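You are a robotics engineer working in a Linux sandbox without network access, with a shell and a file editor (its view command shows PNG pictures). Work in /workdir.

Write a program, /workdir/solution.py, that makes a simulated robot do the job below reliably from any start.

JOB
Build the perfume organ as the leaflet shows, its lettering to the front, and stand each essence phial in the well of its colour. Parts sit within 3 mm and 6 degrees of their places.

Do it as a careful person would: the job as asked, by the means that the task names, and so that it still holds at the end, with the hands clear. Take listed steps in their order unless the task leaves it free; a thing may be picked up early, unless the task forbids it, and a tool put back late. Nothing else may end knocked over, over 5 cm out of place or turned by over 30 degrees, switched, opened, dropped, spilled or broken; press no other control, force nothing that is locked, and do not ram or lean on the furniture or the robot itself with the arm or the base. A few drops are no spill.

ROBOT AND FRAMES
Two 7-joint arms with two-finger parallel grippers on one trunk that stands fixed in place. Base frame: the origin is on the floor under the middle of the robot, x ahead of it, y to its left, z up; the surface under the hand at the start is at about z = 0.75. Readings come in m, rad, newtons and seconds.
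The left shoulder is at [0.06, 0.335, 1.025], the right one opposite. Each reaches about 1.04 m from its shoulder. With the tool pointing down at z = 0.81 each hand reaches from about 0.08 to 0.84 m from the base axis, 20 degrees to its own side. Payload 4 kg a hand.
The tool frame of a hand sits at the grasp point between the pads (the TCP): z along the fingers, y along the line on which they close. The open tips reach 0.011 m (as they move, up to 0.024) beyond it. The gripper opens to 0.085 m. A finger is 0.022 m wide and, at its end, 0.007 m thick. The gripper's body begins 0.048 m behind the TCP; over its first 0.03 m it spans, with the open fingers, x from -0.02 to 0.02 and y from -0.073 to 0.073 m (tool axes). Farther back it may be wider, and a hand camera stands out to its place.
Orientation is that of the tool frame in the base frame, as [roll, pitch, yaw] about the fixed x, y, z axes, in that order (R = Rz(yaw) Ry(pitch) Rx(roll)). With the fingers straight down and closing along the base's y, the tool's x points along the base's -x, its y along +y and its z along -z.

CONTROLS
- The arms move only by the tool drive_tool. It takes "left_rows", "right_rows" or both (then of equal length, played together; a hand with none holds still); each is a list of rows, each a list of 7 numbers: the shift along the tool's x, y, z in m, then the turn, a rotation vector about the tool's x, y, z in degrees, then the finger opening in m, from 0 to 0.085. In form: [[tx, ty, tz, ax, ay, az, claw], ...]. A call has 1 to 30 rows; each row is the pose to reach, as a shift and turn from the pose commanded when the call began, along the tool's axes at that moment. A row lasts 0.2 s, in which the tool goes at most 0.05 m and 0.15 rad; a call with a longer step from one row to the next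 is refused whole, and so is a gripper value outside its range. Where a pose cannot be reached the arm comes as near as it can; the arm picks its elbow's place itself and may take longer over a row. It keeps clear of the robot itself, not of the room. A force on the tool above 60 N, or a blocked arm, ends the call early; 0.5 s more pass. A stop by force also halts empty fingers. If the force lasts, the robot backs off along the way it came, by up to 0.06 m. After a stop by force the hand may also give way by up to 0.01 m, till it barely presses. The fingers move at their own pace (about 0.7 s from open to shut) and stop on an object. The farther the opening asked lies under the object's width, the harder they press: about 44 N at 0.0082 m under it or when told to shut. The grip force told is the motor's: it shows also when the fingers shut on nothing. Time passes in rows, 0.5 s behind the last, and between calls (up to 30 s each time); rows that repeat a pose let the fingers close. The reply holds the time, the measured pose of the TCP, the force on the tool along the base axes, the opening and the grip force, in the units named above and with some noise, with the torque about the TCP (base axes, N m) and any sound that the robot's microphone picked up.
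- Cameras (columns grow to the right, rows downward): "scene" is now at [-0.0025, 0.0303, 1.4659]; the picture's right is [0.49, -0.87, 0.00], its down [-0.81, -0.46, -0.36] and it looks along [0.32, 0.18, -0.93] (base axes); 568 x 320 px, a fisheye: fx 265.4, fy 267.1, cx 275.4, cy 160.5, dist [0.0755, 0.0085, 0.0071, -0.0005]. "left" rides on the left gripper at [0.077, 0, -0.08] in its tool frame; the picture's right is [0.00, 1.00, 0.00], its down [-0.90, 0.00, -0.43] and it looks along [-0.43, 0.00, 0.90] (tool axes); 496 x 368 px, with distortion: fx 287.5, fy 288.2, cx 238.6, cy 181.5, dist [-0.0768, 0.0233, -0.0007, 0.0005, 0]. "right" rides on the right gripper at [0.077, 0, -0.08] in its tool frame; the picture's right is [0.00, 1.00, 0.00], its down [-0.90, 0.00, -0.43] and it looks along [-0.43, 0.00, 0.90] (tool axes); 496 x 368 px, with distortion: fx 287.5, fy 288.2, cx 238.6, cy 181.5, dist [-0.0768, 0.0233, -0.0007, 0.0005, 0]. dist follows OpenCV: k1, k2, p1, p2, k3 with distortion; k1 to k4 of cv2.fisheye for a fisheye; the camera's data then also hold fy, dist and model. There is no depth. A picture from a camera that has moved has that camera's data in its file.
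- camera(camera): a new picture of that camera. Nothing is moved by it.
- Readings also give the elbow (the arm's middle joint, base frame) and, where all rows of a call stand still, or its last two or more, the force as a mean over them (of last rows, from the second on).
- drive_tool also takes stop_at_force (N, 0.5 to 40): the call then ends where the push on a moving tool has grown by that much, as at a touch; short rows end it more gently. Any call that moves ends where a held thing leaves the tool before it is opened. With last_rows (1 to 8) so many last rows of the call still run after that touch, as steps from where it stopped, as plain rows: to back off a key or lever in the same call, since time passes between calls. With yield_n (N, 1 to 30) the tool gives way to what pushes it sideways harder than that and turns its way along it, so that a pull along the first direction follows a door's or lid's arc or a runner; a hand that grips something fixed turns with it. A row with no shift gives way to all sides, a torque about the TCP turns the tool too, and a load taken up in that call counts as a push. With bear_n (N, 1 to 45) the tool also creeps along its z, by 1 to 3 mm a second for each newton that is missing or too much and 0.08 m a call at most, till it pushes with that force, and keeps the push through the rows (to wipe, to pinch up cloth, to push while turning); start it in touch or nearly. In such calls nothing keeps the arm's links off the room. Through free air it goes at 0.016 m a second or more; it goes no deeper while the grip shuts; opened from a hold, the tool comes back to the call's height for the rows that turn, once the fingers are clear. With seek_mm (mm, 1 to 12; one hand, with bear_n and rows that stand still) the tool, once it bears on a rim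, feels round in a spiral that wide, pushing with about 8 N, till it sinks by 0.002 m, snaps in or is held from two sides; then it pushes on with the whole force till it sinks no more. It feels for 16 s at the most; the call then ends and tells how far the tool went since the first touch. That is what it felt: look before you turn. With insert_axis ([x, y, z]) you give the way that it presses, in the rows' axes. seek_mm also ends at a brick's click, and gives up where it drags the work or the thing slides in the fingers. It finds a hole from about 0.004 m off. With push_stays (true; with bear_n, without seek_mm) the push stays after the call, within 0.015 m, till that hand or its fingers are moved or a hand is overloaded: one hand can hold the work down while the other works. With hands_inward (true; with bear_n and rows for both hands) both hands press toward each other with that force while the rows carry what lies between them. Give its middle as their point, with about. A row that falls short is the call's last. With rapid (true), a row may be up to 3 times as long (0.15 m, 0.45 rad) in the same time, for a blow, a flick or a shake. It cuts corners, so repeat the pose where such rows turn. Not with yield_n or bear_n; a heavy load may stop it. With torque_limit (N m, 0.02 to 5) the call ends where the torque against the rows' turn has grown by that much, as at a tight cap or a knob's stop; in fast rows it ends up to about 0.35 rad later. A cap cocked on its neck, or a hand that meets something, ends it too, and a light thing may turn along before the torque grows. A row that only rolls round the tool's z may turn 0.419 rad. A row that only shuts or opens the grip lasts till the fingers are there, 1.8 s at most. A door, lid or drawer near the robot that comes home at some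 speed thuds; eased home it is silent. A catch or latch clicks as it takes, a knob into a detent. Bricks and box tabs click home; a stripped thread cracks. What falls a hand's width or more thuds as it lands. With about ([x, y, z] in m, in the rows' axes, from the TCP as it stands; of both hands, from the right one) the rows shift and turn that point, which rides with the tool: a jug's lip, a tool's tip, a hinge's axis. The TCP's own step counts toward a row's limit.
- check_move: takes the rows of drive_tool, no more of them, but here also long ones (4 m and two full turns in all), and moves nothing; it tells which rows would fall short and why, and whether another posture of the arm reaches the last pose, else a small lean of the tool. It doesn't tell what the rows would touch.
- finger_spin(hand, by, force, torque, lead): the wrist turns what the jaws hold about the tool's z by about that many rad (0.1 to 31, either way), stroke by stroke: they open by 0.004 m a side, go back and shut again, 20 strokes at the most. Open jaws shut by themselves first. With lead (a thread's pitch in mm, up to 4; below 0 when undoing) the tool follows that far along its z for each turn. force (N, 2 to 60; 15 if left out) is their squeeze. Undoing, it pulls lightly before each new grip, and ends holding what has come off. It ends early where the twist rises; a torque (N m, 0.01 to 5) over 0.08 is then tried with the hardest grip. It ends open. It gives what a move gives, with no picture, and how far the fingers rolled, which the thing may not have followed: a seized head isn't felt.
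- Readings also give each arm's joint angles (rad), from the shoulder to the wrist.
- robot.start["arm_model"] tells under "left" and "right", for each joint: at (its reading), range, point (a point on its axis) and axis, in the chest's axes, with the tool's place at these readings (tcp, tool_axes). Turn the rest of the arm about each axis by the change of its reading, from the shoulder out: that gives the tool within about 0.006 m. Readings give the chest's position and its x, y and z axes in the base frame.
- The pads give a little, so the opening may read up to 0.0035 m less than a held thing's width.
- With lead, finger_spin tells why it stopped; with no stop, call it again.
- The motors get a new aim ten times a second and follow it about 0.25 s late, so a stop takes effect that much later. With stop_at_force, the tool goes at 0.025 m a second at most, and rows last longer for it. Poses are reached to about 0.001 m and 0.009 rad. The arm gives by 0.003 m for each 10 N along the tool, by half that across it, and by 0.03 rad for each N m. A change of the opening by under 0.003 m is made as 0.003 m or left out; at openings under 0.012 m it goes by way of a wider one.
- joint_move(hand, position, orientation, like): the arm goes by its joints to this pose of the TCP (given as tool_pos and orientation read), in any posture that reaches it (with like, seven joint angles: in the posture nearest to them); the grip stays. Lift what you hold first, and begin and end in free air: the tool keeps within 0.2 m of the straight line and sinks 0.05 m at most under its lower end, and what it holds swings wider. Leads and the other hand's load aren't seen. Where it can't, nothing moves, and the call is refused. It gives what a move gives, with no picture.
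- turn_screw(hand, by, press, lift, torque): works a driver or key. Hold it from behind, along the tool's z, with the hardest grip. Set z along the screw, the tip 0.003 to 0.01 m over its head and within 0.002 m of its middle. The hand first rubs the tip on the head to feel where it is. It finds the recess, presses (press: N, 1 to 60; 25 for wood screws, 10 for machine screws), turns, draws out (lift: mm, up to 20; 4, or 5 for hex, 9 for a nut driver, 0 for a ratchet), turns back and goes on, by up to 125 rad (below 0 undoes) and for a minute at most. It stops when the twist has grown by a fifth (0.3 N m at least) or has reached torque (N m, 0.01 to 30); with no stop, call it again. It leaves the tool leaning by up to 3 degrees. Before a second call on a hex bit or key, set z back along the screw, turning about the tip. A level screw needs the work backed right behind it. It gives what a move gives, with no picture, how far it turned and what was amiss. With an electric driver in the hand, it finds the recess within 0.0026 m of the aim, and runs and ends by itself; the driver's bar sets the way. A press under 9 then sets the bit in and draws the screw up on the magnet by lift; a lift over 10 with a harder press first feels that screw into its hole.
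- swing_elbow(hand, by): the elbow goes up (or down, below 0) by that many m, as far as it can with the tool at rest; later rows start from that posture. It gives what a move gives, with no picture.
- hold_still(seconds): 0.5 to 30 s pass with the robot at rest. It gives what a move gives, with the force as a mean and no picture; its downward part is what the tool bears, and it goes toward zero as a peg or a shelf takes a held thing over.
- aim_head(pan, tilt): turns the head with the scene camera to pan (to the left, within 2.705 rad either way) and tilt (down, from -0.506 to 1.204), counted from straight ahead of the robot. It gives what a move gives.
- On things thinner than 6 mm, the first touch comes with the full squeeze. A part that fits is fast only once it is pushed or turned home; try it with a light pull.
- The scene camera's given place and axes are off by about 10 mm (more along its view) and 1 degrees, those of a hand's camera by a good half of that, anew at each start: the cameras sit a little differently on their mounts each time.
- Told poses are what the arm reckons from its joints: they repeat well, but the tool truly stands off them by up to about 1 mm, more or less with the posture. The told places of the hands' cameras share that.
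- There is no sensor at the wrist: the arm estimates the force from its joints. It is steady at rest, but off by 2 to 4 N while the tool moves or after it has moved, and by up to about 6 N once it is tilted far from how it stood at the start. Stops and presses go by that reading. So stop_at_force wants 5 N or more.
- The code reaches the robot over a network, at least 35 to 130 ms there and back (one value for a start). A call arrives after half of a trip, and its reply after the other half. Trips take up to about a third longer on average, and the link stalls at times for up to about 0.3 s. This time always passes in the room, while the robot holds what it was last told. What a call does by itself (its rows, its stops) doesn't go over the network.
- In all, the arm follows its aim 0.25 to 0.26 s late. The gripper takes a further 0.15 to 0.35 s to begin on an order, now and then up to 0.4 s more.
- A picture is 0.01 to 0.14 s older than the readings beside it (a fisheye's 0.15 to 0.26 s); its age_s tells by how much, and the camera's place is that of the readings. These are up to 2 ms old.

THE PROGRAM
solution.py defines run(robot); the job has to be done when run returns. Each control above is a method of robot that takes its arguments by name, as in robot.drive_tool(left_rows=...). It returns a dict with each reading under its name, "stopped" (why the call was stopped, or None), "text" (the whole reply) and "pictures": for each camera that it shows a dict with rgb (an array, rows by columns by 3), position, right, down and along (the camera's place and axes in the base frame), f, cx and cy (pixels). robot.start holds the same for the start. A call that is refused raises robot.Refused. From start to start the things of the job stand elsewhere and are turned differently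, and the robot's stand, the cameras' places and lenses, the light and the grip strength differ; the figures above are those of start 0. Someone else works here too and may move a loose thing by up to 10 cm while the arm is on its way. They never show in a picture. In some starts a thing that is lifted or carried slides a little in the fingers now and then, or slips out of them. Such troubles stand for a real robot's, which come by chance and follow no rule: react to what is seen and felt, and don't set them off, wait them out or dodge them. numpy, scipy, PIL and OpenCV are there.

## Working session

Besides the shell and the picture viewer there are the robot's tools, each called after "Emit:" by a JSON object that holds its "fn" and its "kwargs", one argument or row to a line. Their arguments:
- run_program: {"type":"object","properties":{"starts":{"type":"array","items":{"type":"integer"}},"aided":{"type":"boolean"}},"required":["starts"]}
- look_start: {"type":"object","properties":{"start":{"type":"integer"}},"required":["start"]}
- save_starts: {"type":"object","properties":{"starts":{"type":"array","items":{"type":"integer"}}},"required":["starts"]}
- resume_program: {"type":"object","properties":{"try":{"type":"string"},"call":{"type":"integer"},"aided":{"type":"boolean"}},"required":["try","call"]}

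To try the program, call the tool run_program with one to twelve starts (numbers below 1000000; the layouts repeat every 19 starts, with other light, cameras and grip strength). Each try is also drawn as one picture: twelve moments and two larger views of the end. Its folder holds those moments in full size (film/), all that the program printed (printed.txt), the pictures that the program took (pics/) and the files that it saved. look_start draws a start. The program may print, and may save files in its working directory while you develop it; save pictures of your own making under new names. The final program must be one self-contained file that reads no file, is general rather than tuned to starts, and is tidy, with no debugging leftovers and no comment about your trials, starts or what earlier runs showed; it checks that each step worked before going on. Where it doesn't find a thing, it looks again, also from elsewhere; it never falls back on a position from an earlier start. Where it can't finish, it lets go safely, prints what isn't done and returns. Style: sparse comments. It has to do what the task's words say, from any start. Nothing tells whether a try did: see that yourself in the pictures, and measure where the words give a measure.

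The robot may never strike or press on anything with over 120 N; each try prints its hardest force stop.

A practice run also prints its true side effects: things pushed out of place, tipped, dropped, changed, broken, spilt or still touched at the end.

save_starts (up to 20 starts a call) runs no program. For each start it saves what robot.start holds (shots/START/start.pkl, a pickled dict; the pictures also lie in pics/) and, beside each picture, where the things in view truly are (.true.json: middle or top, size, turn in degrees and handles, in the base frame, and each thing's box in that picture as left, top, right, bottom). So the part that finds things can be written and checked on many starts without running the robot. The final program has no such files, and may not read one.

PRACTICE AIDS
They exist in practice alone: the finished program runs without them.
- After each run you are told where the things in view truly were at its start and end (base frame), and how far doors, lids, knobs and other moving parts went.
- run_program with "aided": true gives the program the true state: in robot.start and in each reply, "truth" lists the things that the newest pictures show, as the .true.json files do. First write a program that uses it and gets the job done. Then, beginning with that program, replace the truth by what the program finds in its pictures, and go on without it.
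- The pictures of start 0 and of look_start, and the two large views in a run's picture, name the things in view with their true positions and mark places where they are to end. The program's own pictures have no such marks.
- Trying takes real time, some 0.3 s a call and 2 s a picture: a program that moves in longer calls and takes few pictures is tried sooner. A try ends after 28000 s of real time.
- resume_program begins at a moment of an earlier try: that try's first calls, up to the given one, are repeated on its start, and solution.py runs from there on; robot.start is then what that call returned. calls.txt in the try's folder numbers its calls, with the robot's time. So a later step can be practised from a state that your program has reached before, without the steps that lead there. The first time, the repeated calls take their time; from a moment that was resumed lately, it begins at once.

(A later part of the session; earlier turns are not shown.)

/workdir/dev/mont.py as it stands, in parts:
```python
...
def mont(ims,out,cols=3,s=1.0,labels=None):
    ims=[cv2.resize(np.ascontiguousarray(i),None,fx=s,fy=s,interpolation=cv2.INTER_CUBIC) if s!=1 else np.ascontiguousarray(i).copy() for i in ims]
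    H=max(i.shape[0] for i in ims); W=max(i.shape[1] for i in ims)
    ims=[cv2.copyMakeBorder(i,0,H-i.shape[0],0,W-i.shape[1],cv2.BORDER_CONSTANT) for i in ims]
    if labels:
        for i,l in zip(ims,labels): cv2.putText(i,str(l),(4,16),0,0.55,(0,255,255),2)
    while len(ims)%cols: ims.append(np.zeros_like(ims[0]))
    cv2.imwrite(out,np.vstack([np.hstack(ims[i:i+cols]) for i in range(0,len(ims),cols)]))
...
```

Emit:
{"fn": "run_program", "kwargs": {
  "starts": [162,163,164,165,166,167,168,169,170,171,172,173],
  "aided": false
}}

```text
start 162: the program ran to its end; ended at 1004 s after 530 calls; force stops 0; side effects: none; picture: runs/052_start162/film.png
truly, at the start (base frame, m): organ base middle [0.488, 0.15, 0.77], turned -90.0 degrees; stepped cheek middle [0.576, -0.168, 0.845], turned -180.0 degrees; stepped cheek middle [0.628, -0.168, 0.845], turned -180.0 degrees; green tier middle [0.479, 0.44, 0.767], turned -90.0 degrees; brown essence phial middle [0.461, -0.222, 0.788], turned -69.0 degrees; black essence phial middle [0.403, -0.163, 0.788], turned -134.0 degrees; teal essence phial middle [0.519, -0.104, 0.788], turned -43.0 degrees; grey essence phial middle [0.461, -0.045, 0.788], turned -108.0 degrees; pink tier middle [0.555, 0.44, 0.767], turned -90.0 degrees; red essence phial middle [0.384, -0.047, 0.788], turned -61.0 degrees; purple essence phial middle [0.519, -0.222, 0.788], turned -17.0 degrees; pink essence phial middle [0.461, -0.104, 0.788], turned -95.0 degrees; blue essence phial middle [0.403, -0.222, 0.788], turned -121.0 degrees; cream tier middle [0.328, 0.212, 0.758], turned 88.0 degrees; yellow essence phial middle [0.519, -0.163, 0.788], turned -30.0 degrees; green essence phial middle [0.461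, -0.163, 0.788], turned -82.0 degrees
truly, at the end (base frame, m): organ base middle [0.488, 0.15, 0.77], turned -90.0 degrees; stepped cheek middle [0.51, 0.262, 0.859], turned -90.0 degrees; stepped cheek middle [0.51, 0.038, 0.859], turned -90.0 degrees; green tier middle [0.453, 0.149, 0.801], turned -90.0 degrees; brown essence phial middle [0.453, 0.224, 0.826], turned 21.0 degrees; black essence phial middle [0.454, 0.174, 0.826], turned 76.0 degrees; teal essence phial middle [0.453, 0.124, 0.826], turned 106.0 degrees; grey essence phial middle [0.453, 0.074, 0.826], turned 42.0 degrees; pink tier middle [0.501, 0.15, 0.833], turned -90.0 degrees; red essence phial middle [0.502, 0.225, 0.858], turned 153.0 degrees; purple essence phial middle [0.501, 0.175, 0.858], turned 130.0 degrees; pink essence phial middle [0.501, 0.125, 0.858], turned 118.0 degrees; blue essence phial middle [0.501, 0.075, 0.858], turned 29.0 degrees; cream tier middle [0.549, 0.15, 0.865], turned -90.0 degrees; yellow essence phial middle [0.549, 0.224, 0.89], turned 63.0 degrees; green essence phial middle [0.549, 0.175, 0.89], turned 14.0 degrees
the crest needs a look from all sides
The perfume organ is built and filled.

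start 163: the program ran to its end; ended at 833 s after 467 calls; force stops 0; side effects: none; picture: runs/052_start163/film.png
truly, at the start (base frame, m): organ base middle [0.408, 0.011, 0.77], turned 175.0 degrees; stepped cheek middle [0.526, -0.318, 0.845], turned -180.0 degrees; stepped cheek middle [0.578, -0.318, 0.845], turned -180.0 degrees; green tier middle [0.429, 0.29, 0.767], turned -90.0 degrees; brown essence phial middle [0.399, -0.389, 0.788], turned 4.0 degrees; black essence phial middle [0.335, -0.313, 0.788], turned -164.0 degrees; teal essence phial middle [0.469, -0.254, 0.788], turned -43.0 degrees; grey essence phial middle [0.411, -0.195, 0.788], turned -108.0 degrees; pink tier middle [0.505, 0.29, 0.767], turned -90.0 degrees; red essence phial middle [0.353, -0.195, 0.788], turned -160.0 degrees; purple essence phial middle [0.466, -0.383, 0.788], turned 88.0 degrees; pink essence phial middle [0.411, -0.254, 0.788], turned -95.0 degrees; blue essence phial middle [0.353, -0.372, 0.788], turned -121.0 degrees; cream tier middle [0.353, 0.29, 0.767], turned -90.0 degrees; yellow essence phial middle [0.463, -0.332, 0.788], turned -162.0 degrees; green essence phial middle [0.411, -0.313, 0.788], turned -82.0 degrees
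truly, at the end (base frame, m): organ base middle [0.408, 0.011, 0.77], turned 175.0 degrees; stepped cheek middle [0.518, -0.019, 0.859], turned 175.0 degrees; stepped cheek middle [0.295, 0.0, 0.859], turned 175.0 degrees; green tier middle [0.412, 0.048, 0.801], turned 175.0 degrees; brown essence phial middle [0.486, 0.042, 0.826], turned 59.0 degrees; black essence phial middle [0.436, 0.046, 0.826], turned -132.0 degrees; teal essence phial middle [0.387, 0.05, 0.826], turned -11.0 degrees; grey essence phial middle [0.338, 0.055, 0.826], turned -52.0 degrees; pink tier middle [0.408, 0.0, 0.833], turned 175.0 degrees; red essence phial middle [0.482, -0.007, 0.858], turned -114.0 degrees; purple essence phial middle [0.432, -0.002, 0.858], turned 142.0 degrees; pink essence phial middle [0.383, 0.002, 0.858], turned -40.0 degrees; blue essence phial middle [0.332, 0.007, 0.858], turned -35.0 degrees; cream tier middle [0.403, -0.048, 0.865], turned 175.0 degrees; yellow essence phial middle [0.478, -0.054, 0.89], turned -137.0 degrees; green essence phial middle [0.427, -0.049, 0.89], turned -25.0 degrees
The perfume organ is built and filled.

start 164: the program ran to its end; ended at 925 s after 500 calls; force stops 0; side effects: none; picture: runs/052_start164/film.png
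truly, at the start (base frame, m): organ base middle [0.383, 0.148, 0.77], turned -91.0 degrees; stepped cheek middle [0.464, -0.172, 0.845], turned 179.0 degrees; stepped cheek middle [0.516, -0.173, 0.845], turned 179.0 degrees; green tier middle [0.381, 0.438, 0.767], turned -91.0 degrees; brown essence phial middle [0.348, -0.224, 0.788], turned -70.0 degrees; black essence phial middle [0.275, -0.165, 0.788], turned -89.0 degrees; teal essence phial middle [0.408, -0.107, 0.788], turned -44.0 degrees; grey essence phial middle [0.352, -0.047, 0.788], turned -109.0 degrees; pink tier middle [0.457, 0.436, 0.767], turned -91.0 degrees; red essence phial middle [0.294, -0.045, 0.788], turned -161.0 degrees; purple essence phial middle [0.406, -0.225, 0.788], turned -18.0 degrees; pink essence phial middle [0.346, -0.117, 0.788], turned -137.0 degrees; blue essence phial middle [0.29, -0.222, 0.788], turned -122.0 degrees; cream tier middle [0.305, 0.439, 0.767], turned -91.0 degrees; yellow essence phial middle [0.407, -0.166, 0.788], turned -31.0 degrees; green essence phial middle [0.349, -0.165, 0.788], turned -83.0 degrees
truly, at the end (base frame, m): organ base middle [0.383, 0.148, 0.77], turned -91.0 degrees; stepped cheek middle [0.406, 0.259, 0.859], turned -91.0 degrees; stepped cheek middle [0.402, 0.035, 0.859], turned -91.0 degrees; green tier middle [0.347, 0.148, 0.801], turned -91.0 degrees; brown essence phial middle [0.348, 0.223, 0.826], turned 138.0 degrees; black essence phial middle [0.347, 0.173, 0.826], turned 52.0 degrees; teal essence phial middle [0.345, 0.123, 0.826], turned 105.0 degrees; grey essence phial middle [0.345, 0.073, 0.826], turned 38.0 degrees; pink tier middle [0.395, 0.148, 0.833], turned -91.0 degrees; red essence phial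 middle [0.396, 0.223, 0.858], turned 70.0 degrees; purple essence phial middle [0.395, 0.173, 0.858], turned 130.0 degrees; pink essence phial middle [0.394, 0.123, 0.858], turned 10.0 degrees; blue essence phial middle [0.392, 0.073, 0.858], turned 24.0 degrees; cream tier middle [0.442, 0.147, 0.865], turned -91.0 degrees; yellow essence phial middle [0.443, 0.221, 0.89], turned 178.0 degrees; green essence phial middle [0.443, 0.173, 0.89], turned 149.0 degrees
The perfume organ is built and filled.

start 165: the program ran to its end; ended at 856 s after 486 calls; force stops 0; side effects: none; picture: runs/052_start165/film.png
truly, at the start (base frame, m): organ base middle [0.488, 0.0, 0.77], turned -90.0 degrees; stepped cheek middle [0.576, -0.318, 0.845], turned -180.0 degrees; stepped cheek middle [0.628, -0.318, 0.845], turned -180.0 degrees; green tier middle [0.493, 0.349, 0.767], turned -88.0 degrees; brown essence phial middle [0.461, -0.372, 0.788], turned -69.0 degrees; black essence phial middle [0.403, -0.313, 0.788], turned -134.0 degrees; teal essence phial middle [0.519, -0.254, 0.788], turned -43.0 degrees; grey essence phial middle [0.461, -0.195, 0.788], turned -108.0 degrees; pink tier middle [0.555, 0.29, 0.767], turned -90.0 degrees; red essence phial middle [0.403, -0.195, 0.788], turned -160.0 degrees; purple essence phial middle [0.519, -0.372, 0.788], turned -17.0 degrees; pink essence phial middle [0.461, -0.254, 0.788], turned -95.0 degrees; blue essence phial middle [0.384, -0.371, 0.788], turned 77.0 degrees; cream tier middle [0.406, 0.305, 0.767], turned -92.0 degrees; yellow essence phial middle [0.519, -0.313, 0.788], turned -30.0 degrees; green essence phial middle [0.461, -0.313, 0.788], turned -82.0 degrees
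truly, at the end (base frame, m): organ base middle [0.488, 0.0, 0.77], turned -90.0 degrees; stepped cheek middle [0.509, -0.112, 0.859], turned -90.0 degrees; stepped cheek middle [0.509, 0.112, 0.859], turned -90.0 degrees; green tier middle [0.452, 0.0, 0.801], turned -90.0 degrees; brown essence phial middle [0.452, 0.075, 0.826], turned 81.0 degrees; black essence phial middle [0.452, 0.025, 0.826], turned 18.0 degrees; teal essence phial middle [0.452, -0.024, 0.826], turned 107.0 degrees; grey essence phial middle [0.451, -0.075, 0.826], turned 47.0 degrees; pink tier middle [0.5, -0.001, 0.833], turned -90.0 degrees; red essence phial middle [0.5, 0.075, 0.858], turned -10.0 degrees; purple essence phial middle [0.501, 0.025, 0.858], turned 134.0 degrees; pink essence phial middle [0.5, -0.025, 0.858], turned 55.0 degrees; blue essence phial middle [0.499, -0.076, 0.858], turned -133.0 degrees; cream tier middle [0.548, -0.001, 0.865], turned -90.0 degrees; yellow essence phial middle [0.548, 0.075, 0.89], turned 120.0 degrees; green essence phial middle [0.547, 0.025, 0.89], turned 71.0 degrees
The perfume organ is built and filled.

start 166: the program ran to its end; ended at 993 s after 519 calls; force stops 0; side effects: none; picture: runs/052_start166/film.png
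truly, at the start (base frame, m): organ base middle [0.538, 0.15, 0.77], turned -90.0 degrees; stepped cheek middle [0.626, -0.168, 0.845], turned -180.0 degrees; stepped cheek middle [0.678, -0.168, 0.845], turned -180.0 degrees; green tier middle [0.529, 0.44, 0.767], turned -90.0 degrees; brown essence phial middle [0.524, -0.235, 0.788], turned -79.0 degrees; black essence phial middle [0.453, -0.163, 0.788], turned -134.0 degrees; teal essence phial middle [0.56, -0.095, 0.788], turned -38.0 degrees; grey essence phial middle [0.511, -0.045, 0.788], turned -108.0 degrees; pink tier middle [0.607, 0.504, 0.767], turned -88.0 degrees; red essence phial middle [0.453, -0.045, 0.788], turned -160.0 degrees; purple essence phial middle [0.569, -0.222, 0.788], turned -17.0 degrees; pink essence phial middle [0.511, -0.104, 0.788], turned -95.0 degrees; blue essence phial middle [0.441, -0.218, 0.788], turned -64.0 degrees; cream tier middle [0.453, 0.44, 0.767], turned -90.0 degrees; yellow essence phial middle [0.569, -0.163, 0.788], turned -30.0 degrees; green essence phial middle [0.511, -0.163, 0.788], turned -82.0 degrees
truly, at the end (base frame, m): organ base middle [0.538, 0.15, 0.77], turned -90.0 degrees; stepped cheek middle [0.559, 0.262, 0.859], turned -90.0 degrees; stepped cheek middle [0.559, 0.038, 0.859], turned -90.0 degrees; green tier middle [0.502, 0.15, 0.801], turned -90.0 degrees; brown essence phial middle [0.502, 0.226, 0.826], turned 71.0 degrees; black essence phial middle [0.503, 0.176, 0.826], turned 76.0 degrees; teal essence phial middle [0.502, 0.125, 0.826], turned 34.0 degrees; grey essence phial middle [0.502, 0.074, 0.826], turned 122.0 degrees; pink tier middle [0.55, 0.15, 0.833], turned -90.0 degrees; red essence phial middle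 [0.55, 0.225, 0.858], turned 50.0 degrees; purple essence phial middle [0.549, 0.175, 0.858], turned 105.0 degrees; pink essence phial middle [0.549, 0.125, 0.858], turned 111.0 degrees; blue essence phial middle [0.549, 0.075, 0.858], turned 86.0 degrees; cream tier middle [0.598, 0.149, 0.865], turned -90.0 degrees; yellow essence phial middle [0.598, 0.224, 0.89], turned 31.0 degrees; green essence phial middle [0.598, 0.175, 0.89], turned 5.0 degrees
The perfume organ is built and filled.

start 167: the program ran to its end; ended at 985 s after 533 calls; force stops 0; side effects: none; picture: runs/052_start167/film.png
truly, at the start (base frame, m): organ base middle [0.538, 0.05, 0.77], turned -90.0 degrees; stepped cheek middle [0.626, -0.268, 0.845], turned -180.0 degrees; stepped cheek middle [0.678, -0.268, 0.845], turned -180.0 degrees; green tier middle [0.529, 0.34, 0.767], turned -90.0 degrees; brown essence phial middle [0.511, -0.322, 0.788], turned -69.0 degrees; black essence phial middle [0.453, -0.263, 0.788], turned -134.0 degrees; teal essence phial middle [0.569, -0.204, 0.788], turned -43.0 degrees; grey essence phial middle [0.511, -0.145, 0.788], turned -108.0 degrees; pink tier middle [0.605, 0.34, 0.767], turned -90.0 degrees; red essence phial middle [0.453, -0.145, 0.788], turned -160.0 degrees; purple essence phial middle [0.569, -0.322, 0.788], turned -17.0 degrees; pink essence phial middle [0.511, -0.204, 0.788], turned -95.0 degrees; blue essence phial middle [0.453, -0.322, 0.788], turned -121.0 degrees; cream tier middle [0.453, 0.34, 0.767], turned -90.0 degrees; yellow essence phial middle [0.569, -0.263, 0.788], turned -30.0 degrees; green essence phial middle [0.504, -0.277, 0.788], turned 171.0 degrees
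truly, at the end (base frame, m): organ base middle [0.538, 0.05, 0.77], turned -90.0 degrees; stepped cheek middle [0.559, 0.163, 0.859], turned -90.0 degrees; stepped cheek middle [0.56, -0.062, 0.859], turned -90.0 degrees; green tier middle [0.502, 0.05, 0.801], turned -90.0 degrees; brown essence phial middle [0.502, 0.125, 0.826], turned 80.0 degrees; black essence phial middle [0.502, 0.075, 0.826], turned 15.0 degrees; teal essence phial middle [0.503, 0.025, 0.826], turned 108.0 degrees; grey essence phial middle [0.503, -0.025, 0.826], turned 44.0 degrees; pink tier middle [0.55, 0.05, 0.833], turned -90.0 degrees; red essence phial middle [0.55, 0.125, 0.858], turned 50.0 degrees; purple essence phial middle [0.55, 0.075, 0.858], turned 133.0 degrees; pink essence phial middle [0.55, 0.025, 0.858], turned 56.0 degrees; blue essence phial middle [0.55, -0.025, 0.858], turned 30.0 degrees; cream tier middle [0.599, 0.05, 0.865], turned -90.0 degrees; yellow essence phial middle [0.598, 0.125, 0.89], turned 41.0 degrees; green essence phial middle [0.598, 0.075, 0.89], turned -129.0 degrees
the crest slipped out of the fingers
the strip pot needs a look from all sides
The perfume organ is built and filled.

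start 168: the program ran to its end; ended at 1103 s after 583 calls; force stops 0; side effects: none; picture: runs/052_start168/film.png
truly, at the start (base frame, m): organ base middle [0.388, 0.05, 0.77], turned -90.0 degrees; stepped cheek middle [0.476, -0.268, 0.845], turned -180.0 degrees; stepped cheek middle [0.528, -0.268, 0.845], turned -180.0 degrees; green tier middle [0.379, 0.34, 0.767], turned -90.0 degrees; brown essence phial middle [0.361, -0.322, 0.788], turned -69.0 degrees; black essence phial middle [0.303, -0.263, 0.788], turned -134.0 degrees; teal essence phial middle [0.419, -0.204, 0.788], turned -43.0 degrees; grey essence phial middle [0.361, -0.145, 0.788], turned -108.0 degrees; pink tier middle [0.455, 0.34, 0.767], turned -90.0 degrees; red essence phial middle [0.303, -0.145, 0.788], turned -160.0 degrees; purple essence phial middle [0.419, -0.322, 0.788], turned -17.0 degrees; pink essence phial middle [0.361, -0.217, 0.788], turned 102.0 degrees; blue essence phial middle [0.303, -0.322, 0.788], turned -121.0 degrees; cream tier middle [0.303, 0.34, 0.767], turned -90.0 degrees; yellow essence phial middle [0.419, -0.263, 0.788], turned -30.0 degrees; green essence phial middle [0.361, -0.263, 0.788], turned -82.0 degrees
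truly, at the end (base frame, m): organ base middle [0.388, 0.05, 0.77], turned -90.0 degrees; stepped cheek middle [0.408, 0.162, 0.859], turned -90.0 degrees; stepped cheek middle [0.409, -0.062, 0.859], turned -90.0 degrees; green tier middle [0.352, 0.05, 0.801], turned -90.0 degrees; brown essence phial middle [0.352, 0.125, 0.826], turned 81.0 degrees; black essence phial middle [0.351, 0.075, 0.826], turned 17.0 degrees; teal essence phial middle [0.352, 0.025, 0.826], turned 103.0 degrees; grey essence phial middle [0.352, -0.026, 0.826], turned 105.0 degrees; pink tier middle [0.399, 0.05, 0.833], turned -90.0 degrees; red essence phial middle [0.4, 0.124, 0.858], turned 47.0 degrees; purple essence phial middle [0.399, 0.076, 0.858], turned 134.0 degrees; pink essence phial middle [0.398, 0.025, 0.858], turned -110.0 degrees; blue essence phial middle [0.399, -0.025, 0.858], turned 30.0 degrees; cream tier middle [0.447, 0.05, 0.865], turned -90.0 degrees; yellow essence phial middle [0.447, 0.124, 0.89], turned 119.0 degrees; green essence phial middle [0.447, 0.075, 0.89], turned 45.0 degrees
the green tier is not where it was
the strip pot slipped out of the fingers
the strip pot slipped out of the fingers
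The perfume organ is built and filled.

start 169: the program ran to its end; ended at 902 s after 494 calls; force stops 0; side effects: none; picture: runs/052_start169/film.png
truly, at the start (base frame, m): organ base middle [0.387, 0.091, 0.77], turned -89.0 degrees; stepped cheek middle [0.461, -0.227, 0.845], turned -180.0 degrees; stepped cheek middle [0.513, -0.227, 0.845], turned -180.0 degrees; green tier middle [0.364, 0.381, 0.767], turned -90.0 degrees; brown essence phial middle [0.346, -0.281, 0.788], turned -69.0 degrees; black essence phial middle [0.288, -0.222, 0.788], turned -134.0 degrees; teal essence phial middle [0.404, -0.163, 0.788], turned -43.0 degrees; grey essence phial middle [0.346, -0.104, 0.788], turned -108.0 degrees; pink tier middle [0.44, 0.381, 0.767], turned -90.0 degrees; red essence phial middle [0.288, -0.104, 0.788], turned -160.0 degrees; purple essence phial middle [0.416, -0.275, 0.788], turned 137.0 degrees; pink essence phial middle [0.346, -0.163, 0.788], turned -95.0 degrees; blue essence phial middle [0.288, -0.281, 0.788], turned -121.0 degrees; cream tier middle [0.288, 0.381, 0.767], turned -90.0 degrees; yellow essence phial middle [0.404, -0.222, 0.788], turned -30.0 degrees; green essence phial middle [0.352, -0.212, 0.788], turned 34.0 degrees
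truly, at the end (base frame, m): organ base middle [0.387, 0.091, 0.77], turned -89.0 degrees; stepped cheek middle [0.406, 0.203, 0.859], turned -89.0 degrees; stepped cheek middle [0.409, -0.021, 0.859], turned -89.0 degrees; green tier middle [0.351, 0.09, 0.801], turned -89.0 degrees; brown essence phial middle [0.35, 0.166, 0.826], turned 82.0 degrees; black essence phial middle [0.351, 0.115, 0.826], turned 16.0 degrees; teal essence phial middle [0.351, 0.065, 0.826], turned 109.0 degrees; grey essence phial middle [0.352, 0.016, 0.826], turned 103.0 degrees; pink tier middle [0.399, 0.091, 0.833], turned -90.0 degrees; red essence phial middle [0.398, 0.166, 0.858], turned 47.0 degrees; purple essence phial middle [0.398, 0.115, 0.858], turned -72.0 degrees; pink essence phial middle [0.399, 0.066, 0.858], turned 115.0 degrees; blue essence phial middle [0.4, 0.016, 0.858], turned 30.0 degrees; cream tier middle [0.447, 0.091, 0.865], turned -90.0 degrees; yellow essence phial middle [0.446, 0.166, 0.89], turned 52.0 degrees; green essence phial middle [0.446, 0.116, 0.89], turned 152.0 degrees
The perfume organ is built and filled.

start 170: the program ran to its end; ended at 956 s after 519 calls; force stops 0; side effects: none; picture: runs/052_start170/film.png
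truly, at the start (base frame, m): organ base middle [0.355, 0.049, 0.77], turned -89.0 degrees; stepped cheek middle [0.447, -0.268, 0.845], turned -179.0 degrees; stepped cheek middle [0.499, -0.267, 0.845], turned -179.0 degrees; green tier middle [0.343, 0.339, 0.767], turned -89.0 degrees; brown essence phial middle [0.333, -0.323, 0.788], turned -68.0 degrees; black essence phial middle [0.274, -0.265, 0.788], turned -133.0 degrees; teal essence phial middle [0.389, -0.204, 0.788], turned -42.0 degrees; grey essence phial middle [0.316, -0.144, 0.788], turned -166.0 degrees; pink tier middle [0.419, 0.34, 0.767], turned -89.0 degrees; red essence phial middle [0.273, -0.147, 0.788], turned -159.0 degrees; purple essence phial middle [0.382, -0.331, 0.788], turned 33.0 degrees; pink essence phial middle [0.331, -0.205, 0.788], turned -94.0 degrees; blue essence phial middle [0.275, -0.324, 0.788], turned -120.0 degrees; cream tier middle [0.267, 0.338, 0.767], turned -89.0 degrees; yellow essence phial middle [0.39, -0.263, 0.788], turned -29.0 degrees; green essence phial middle [0.332, -0.264, 0.788], turned -81.0 degrees
truly, at the end (base frame, m): organ base middle [0.355, 0.049, 0.77], turned -89.0 degrees; stepped cheek middle [0.378, -0.062, 0.859], turned -89.0 degrees; stepped cheek middle [0.375, 0.162, 0.859], turned -89.0 degrees; green tier middle [0.32, 0.048, 0.801], turned -89.0 degrees; brown essence phial middle [0.32, 0.123, 0.826], turned 83.0 degrees; black essence phial middle [0.32, 0.073, 0.826], turned -6.0 degrees; teal essence phial middle [0.321, 0.023, 0.826], turned 90.0 degrees; grey essence phial middle [0.321, -0.027, 0.826], turned 68.0 degrees; pink tier middle [0.368, 0.049, 0.833], turned -89.0 degrees; red essence phial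 middle [0.367, 0.123, 0.858], turned 41.0 degrees; purple essence phial middle [0.368, 0.073, 0.858], turned -176.0 degrees; pink essence phial middle [0.368, 0.024, 0.858], turned 57.0 degrees; blue essence phial middle [0.37, -0.027, 0.858], turned 31.0 degrees; cream tier middle [0.416, 0.049, 0.865], turned -89.0 degrees; yellow essence phial middle [0.415, 0.124, 0.89], turned 122.0 degrees; green essence phial middle [0.415, 0.074, 0.89], turned 73.0 degrees
the green tier is not where it was
The perfume organ is built and filled.

start 171: the program ran to its end; ended at 941 s after 499 calls; force stops 0; side effects: none; picture: runs/052_start171/film.png
truly, at the start (base frame, m): organ base middle [0.388, 0.1, 0.77], turned -90.0 degrees; stepped cheek middle [0.476, -0.218, 0.845], turned 180.0 degrees; stepped cheek middle [0.528, -0.218, 0.845], turned 180.0 degrees; green tier middle [0.379, 0.39, 0.767], turned -90.0 degrees; brown essence phial middle [0.361, -0.272, 0.788], turned -69.0 degrees; black essence phial middle [0.303, -0.213, 0.788], turned -134.0 degrees; teal essence phial middle [0.419, -0.154, 0.788], turned -43.0 degrees; grey essence phial middle [0.361, -0.095, 0.788], turned -108.0 degrees; pink tier middle [0.455, 0.39, 0.767], turned -90.0 degrees; red essence phial middle [0.303, -0.095, 0.788], turned -160.0 degrees; purple essence phial middle [0.419, -0.272, 0.788], turned -17.0 degrees; pink essence phial middle [0.361, -0.154, 0.788], turned -95.0 degrees; blue essence phial middle [0.313, -0.26, 0.788], turned 116.0 degrees; cream tier middle [0.239, 0.363, 0.764], turned -91.0 degrees; yellow essence phial middle [0.419, -0.213, 0.788], turned -30.0 degrees; green essence phial middle [0.361, -0.213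, 0.788], turned -82.0 degrees
truly, at the end (base frame, m): organ base middle [0.388, 0.1, 0.77], turned -90.0 degrees; stepped cheek middle [0.409, 0.212, 0.859], turned -90.0 degrees; stepped cheek middle [0.409, -0.012, 0.859], turned -90.0 degrees; green tier middle [0.352, 0.1, 0.801], turned -90.0 degrees; brown essence phial middle [0.352, 0.175, 0.826], turned 81.0 degrees; black essence phial middle [0.352, 0.126, 0.826], turned 16.0 degrees; teal essence phial middle [0.352, 0.075, 0.826], turned 111.0 degrees; grey essence phial middle [0.351, 0.025, 0.826], turned 124.0 degrees; pink tier middle [0.4, 0.1, 0.833], turned -90.0 degrees; red essence phial middle [0.4, 0.174, 0.858], turned 74.0 degrees; purple essence phial middle [0.399, 0.124, 0.858], turned 134.0 degrees; pink essence phial middle [0.399, 0.076, 0.858], turned 53.0 degrees; blue essence phial middle [0.399, 0.025, 0.858], turned 178.0 degrees; cream tier middle [0.448, 0.1, 0.865], turned -90.0 degrees; yellow essence phial middle [0.448, 0.175, 0.89], turned 61.0 degrees; green essence phial middle [0.448, 0.125, 0.89], turned 66.0 degrees
The perfume organ is built and filled.

start 172: the program ran to its end; ended at 851 s after 492 calls; force stops 0; side effects: none; picture: runs/052_start172/film.png
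truly, at the start (base frame, m): organ base middle [0.469, -0.009, 0.77], turned 83.0 degrees; stepped cheek middle [0.506, -0.324, 0.845], turned 180.0 degrees; stepped cheek middle [0.558, -0.324, 0.845], turned 180.0 degrees; green tier middle [0.41, 0.284, 0.767], turned -90.0 degrees; brown essence phial middle [0.391, -0.378, 0.788], turned -69.0 degrees; black essence phial middle [0.333, -0.319, 0.788], turned -134.0 degrees; teal essence phial middle [0.449, -0.26, 0.788], turned -43.0 degrees; grey essence phial middle [0.4, -0.208, 0.788], turned 140.0 degrees; pink tier middle [0.486, 0.284, 0.767], turned -90.0 degrees; red essence phial middle [0.333, -0.201, 0.788], turned -160.0 degrees; purple essence phial middle [0.449, -0.378, 0.788], turned -17.0 degrees; pink essence phial middle [0.391, -0.26, 0.788], turned -95.0 degrees; blue essence phial middle [0.333, -0.378, 0.788], turned -121.0 degrees; cream tier middle [0.334, 0.284, 0.767], turned -90.0 degrees; yellow essence phial middle [0.452, -0.306, 0.788], turned 68.0 degrees; green essence phial middle [0.391, -0.319, 0.788], turned -82.0 degrees
truly, at the end (base frame, m): organ base middle [0.469, -0.009, 0.77], turned 83.0 degrees; stepped cheek middle [0.435, -0.118, 0.859], turned 84.0 degrees; stepped cheek middle [0.46, 0.105, 0.859], turned 83.0 degrees; green tier middle [0.505, -0.013, 0.801], turned 84.0 degrees; brown essence phial middle [0.497, -0.088, 0.826], turned -106.0 degrees; black essence phial middle [0.502, -0.038, 0.826], turned -170.0 degrees; teal essence phial middle [0.508, 0.012, 0.826], turned -80.0 degrees; grey essence phial middle [0.513, 0.061, 0.826], turned 99.0 degrees; pink tier middle [0.457, -0.008, 0.833], turned 83.0 degrees; red essence phial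 middle [0.449, -0.082, 0.858], turned 162.0 degrees; purple essence phial middle [0.455, -0.032, 0.858], turned -52.0 degrees; pink essence phial middle [0.461, 0.017, 0.858], turned -131.0 degrees; blue essence phial middle [0.467, 0.068, 0.858], turned -158.0 degrees; cream tier middle [0.41, -0.002, 0.865], turned 84.0 degrees; name crest middle [0.377, 0.001, 0.956], turned 84.0 degrees; strip holder middle [0.556, -0.019, 0.805], turned 77.0 degrees
The perfume organ is built and filled.

start 173: the program ran to its end; ended at 995 s after 507 calls; force stops 0; side effects: none; picture: runs/052_start173/film.png
truly, at the start (base frame, m): organ base middle [0.388, 0.052, 0.77], turned -89.0 degrees; stepped cheek middle [0.482, -0.264, 0.845], turned -179.0 degrees; stepped cheek middle [0.534, -0.263, 0.845], turned -179.0 degrees; green tier middle [0.373, 0.342, 0.767], turned -89.0 degrees; brown essence phial middle [0.371, -0.33, 0.788], turned 118.0 degrees; black essence phial middle [0.309, -0.262, 0.788], turned -133.0 degrees; teal essence phial middle [0.424, -0.201, 0.788], turned -42.0 degrees; grey essence phial middle [0.374, -0.141, 0.788], turned -133.0 degrees; pink tier middle [0.449, 0.343, 0.767], turned -89.0 degrees; red essence phial middle [0.307, -0.144, 0.788], turned -159.0 degrees; purple essence phial middle [0.426, -0.319, 0.788], turned -16.0 degrees; pink essence phial middle [0.366, -0.202, 0.788], turned -94.0 degrees; blue essence phial middle [0.31, -0.321, 0.788], turned -120.0 degrees; cream tier middle [0.237, 0.344, 0.765], turned 84.0 degrees; yellow essence phial middle [0.425, -0.26, 0.788], turned -29.0 degrees; green essence phial middle [0.367, -0.261, 0.788], turned -81.0 degrees
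truly, at the end (base frame, m): organ base middle [0.388, 0.052, 0.77], turned -89.0 degrees; stepped cheek middle [0.412, -0.059, 0.859], turned -89.0 degrees; stepped cheek middle [0.407, 0.165, 0.859], turned -89.0 degrees; green tier middle [0.353, 0.051, 0.801], turned -89.0 degrees; brown essence phial middle [0.351, 0.127, 0.826], turned -90.0 degrees; black essence phial middle [0.352, 0.076, 0.826], turned -6.0 degrees; teal essence phial middle [0.353, 0.026, 0.826], turned 105.0 degrees; grey essence phial middle [0.354, -0.024, 0.826], turned 81.0 degrees; pink tier middle [0.401, 0.052, 0.833], turned -88.0 degrees; red essence phial middle [0.398, 0.127, 0.858], turned 77.0 degrees; purple essence phial middle [0.4, 0.077, 0.858], turned 137.0 degrees; pink essence phial middle [0.401, 0.027, 0.858], turned 58.0 degrees; blue essence phial middle [0.402, -0.022, 0.858], turned 32.0 degrees; cream tier middle [0.448, 0.054, 0.865], turned -89.0 degrees; yellow essence phial middle [0.446, 0.129, 0.89], turned 122.0 degrees; green essence phial middle [0.447, 0.078, 0.89], turned 73.0 degrees
The perfume organ is built and filled.
```

View /workdir/v/a.png

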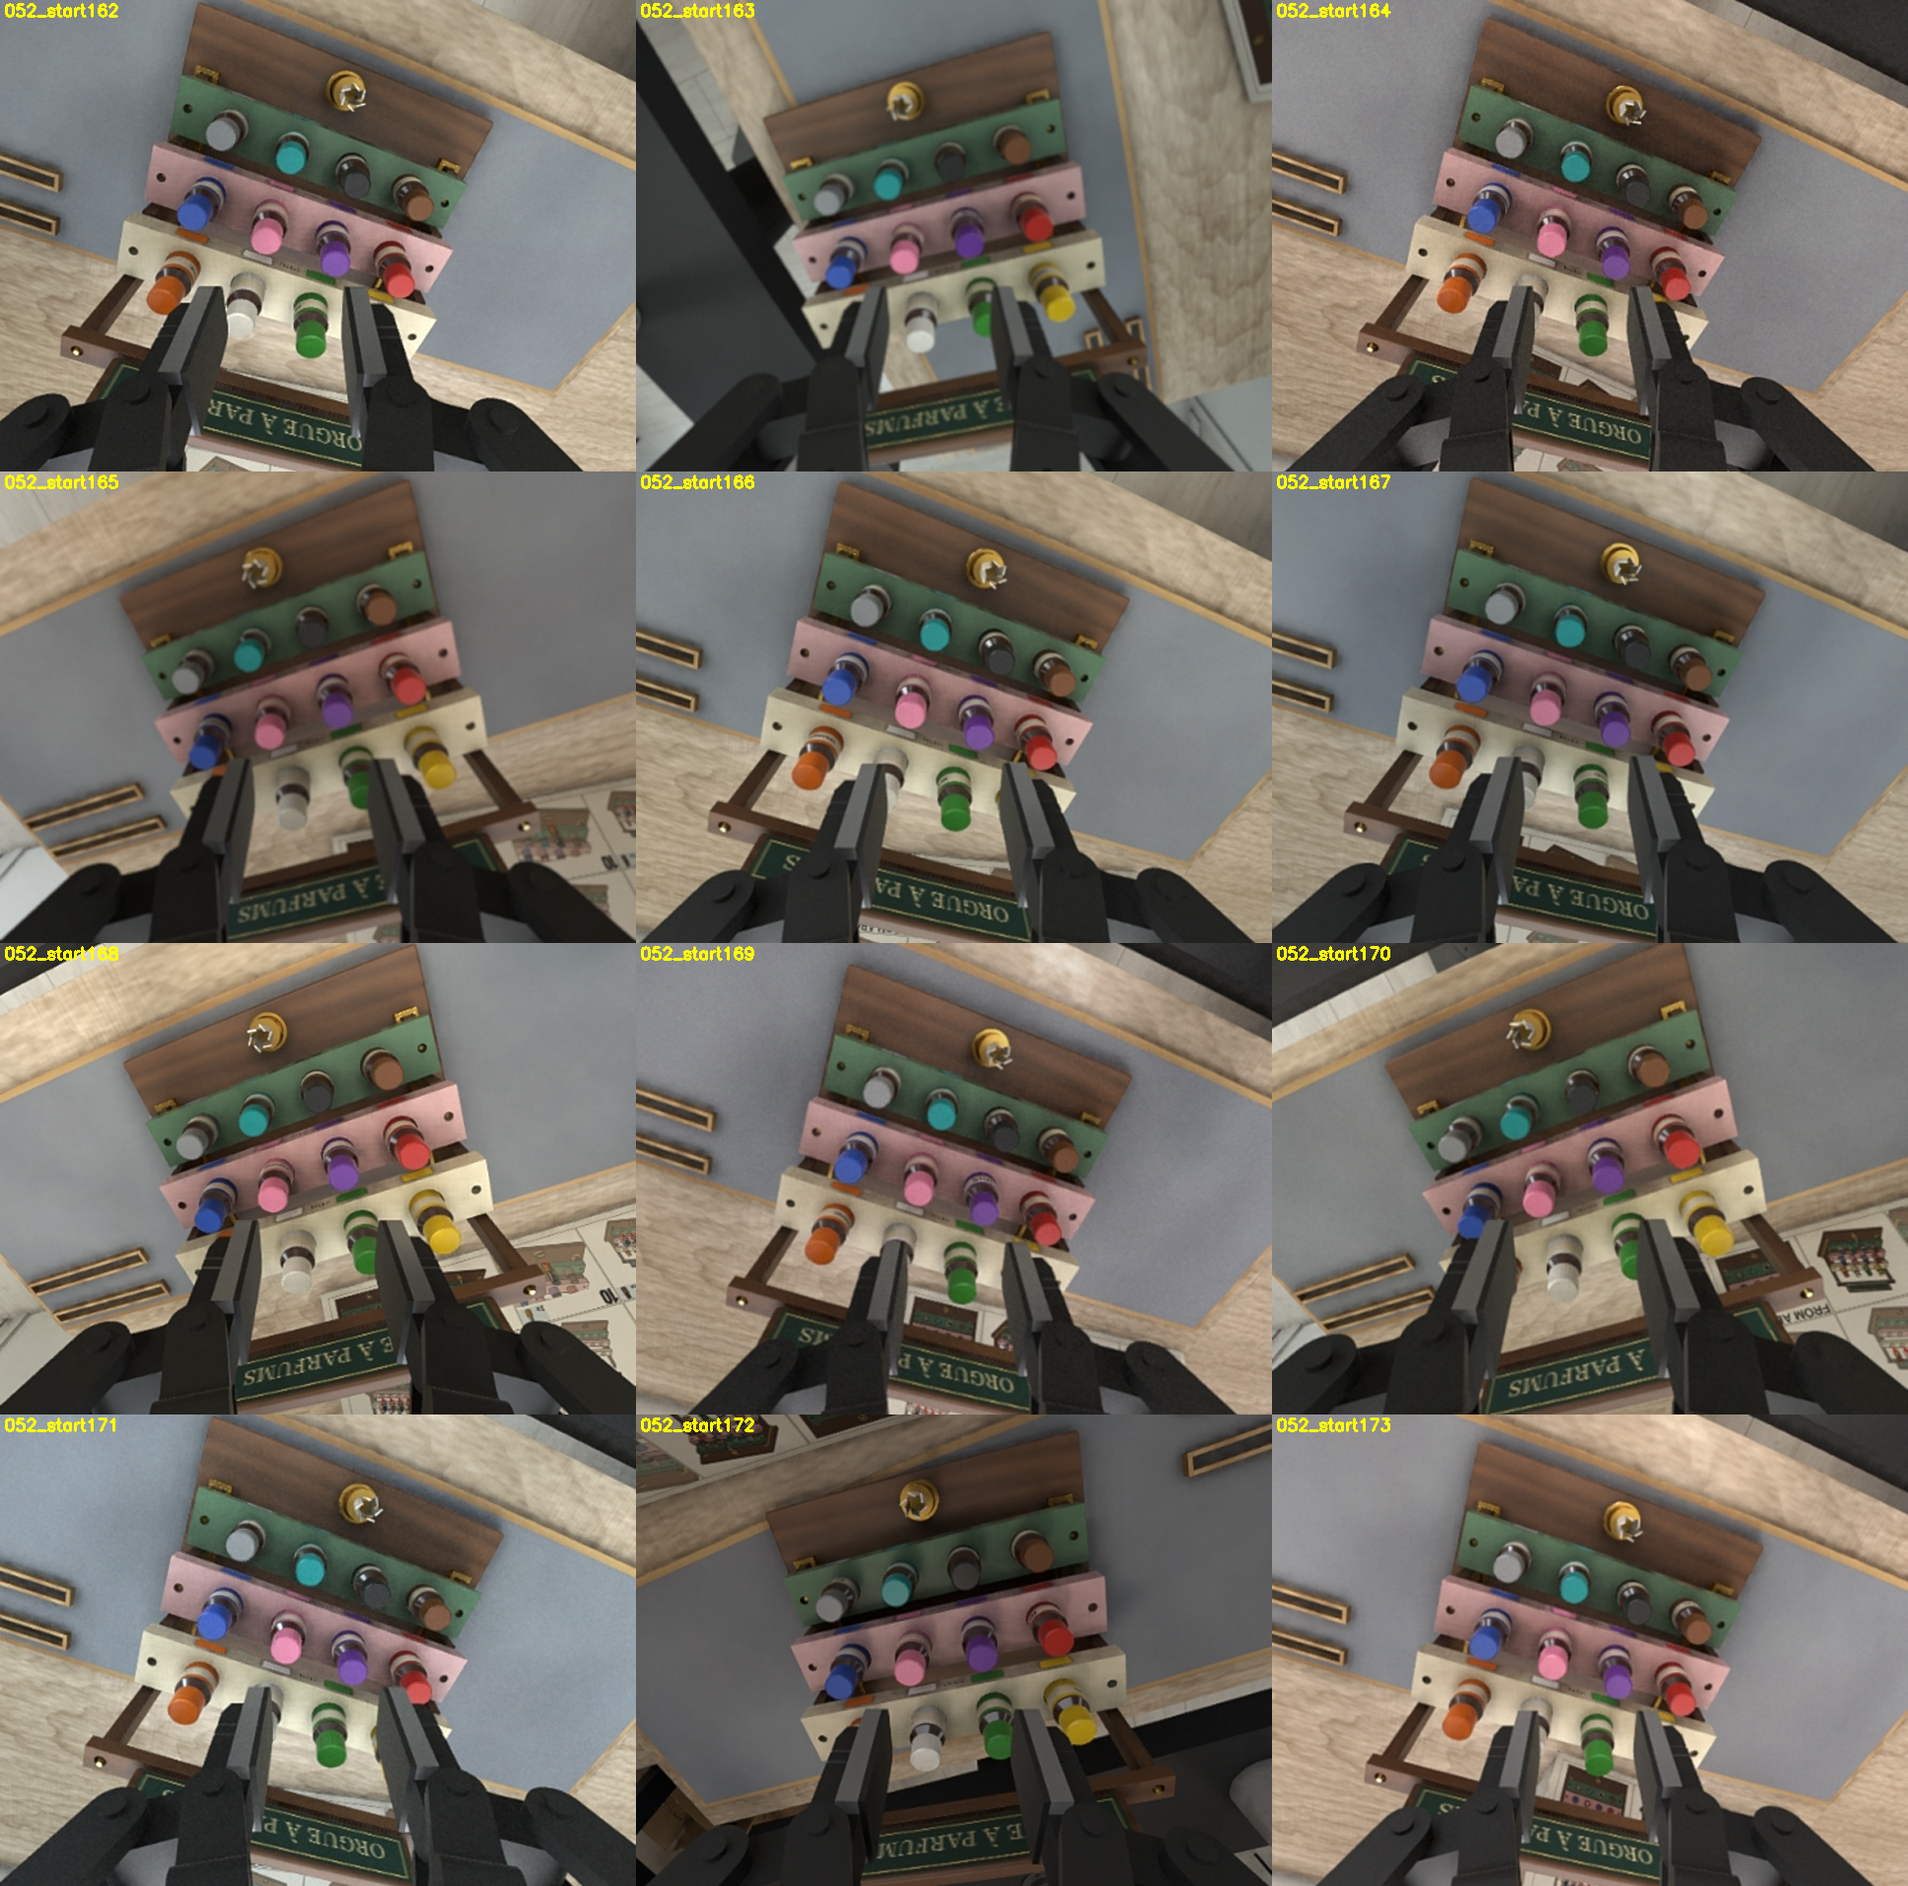

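```bash
cd /workdir; python3 - <<'E'
import cv2,numpy as np
ims=[cv2.imread(f'runs/052_start{s}/film.png')[600:] for s in (162,167,168)]
cv2.imwrite('v/b.png',cv2.resize(np.vstack(ims),None,fx=1.3,fy=1.3,interpolation=cv2.INTER_CUBIC))
E
```

```text
(no output)
```

View /workdir/v/b.png

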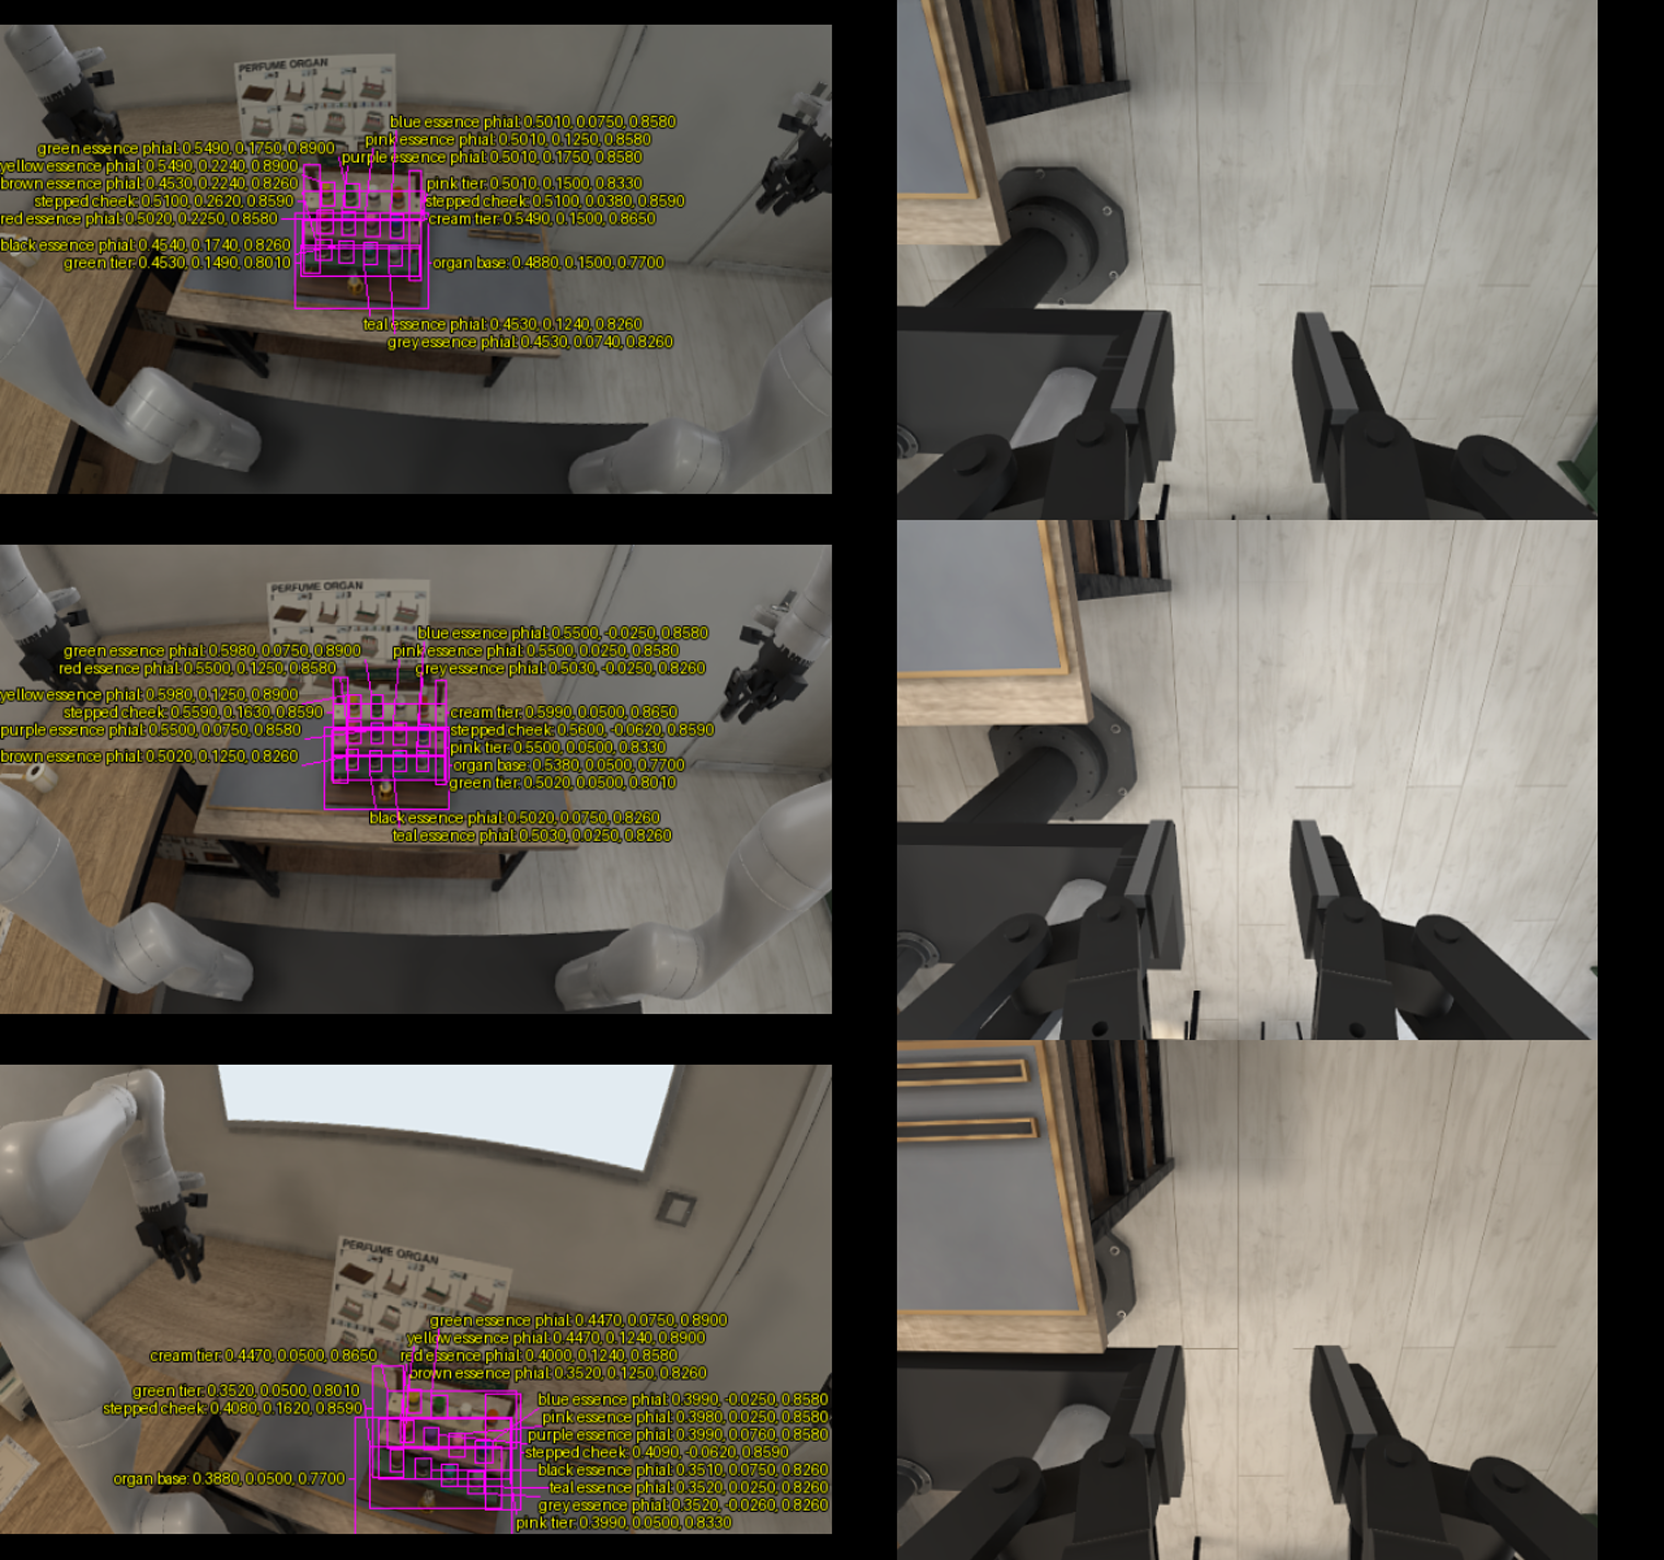

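```bash
cd /workdir; python3 - <<'E'
import cv2,glob,re,os,sys
sys.path.insert(0,'dev'); from mont import mont
ims=[];lab=[]
for s in (162,167,168):
    fs=sorted(glob.glob(f'runs/052_start{s}/pics/*.png'),key=lambda f:int(re.findall(r'\d+',os.path.basename(f))[0]))[-6:]
    for i in (0,1,5): ims.append(cv2.resize(cv2.imread(fs[i]),None,fx=1.3,fy=1.3,interpolation=cv2.INTER_CUBIC)); lab.append(f'{s} {i}')
mont(ims,'v/b.png',3,labels=lab)
E
```

```text
(no output)
```

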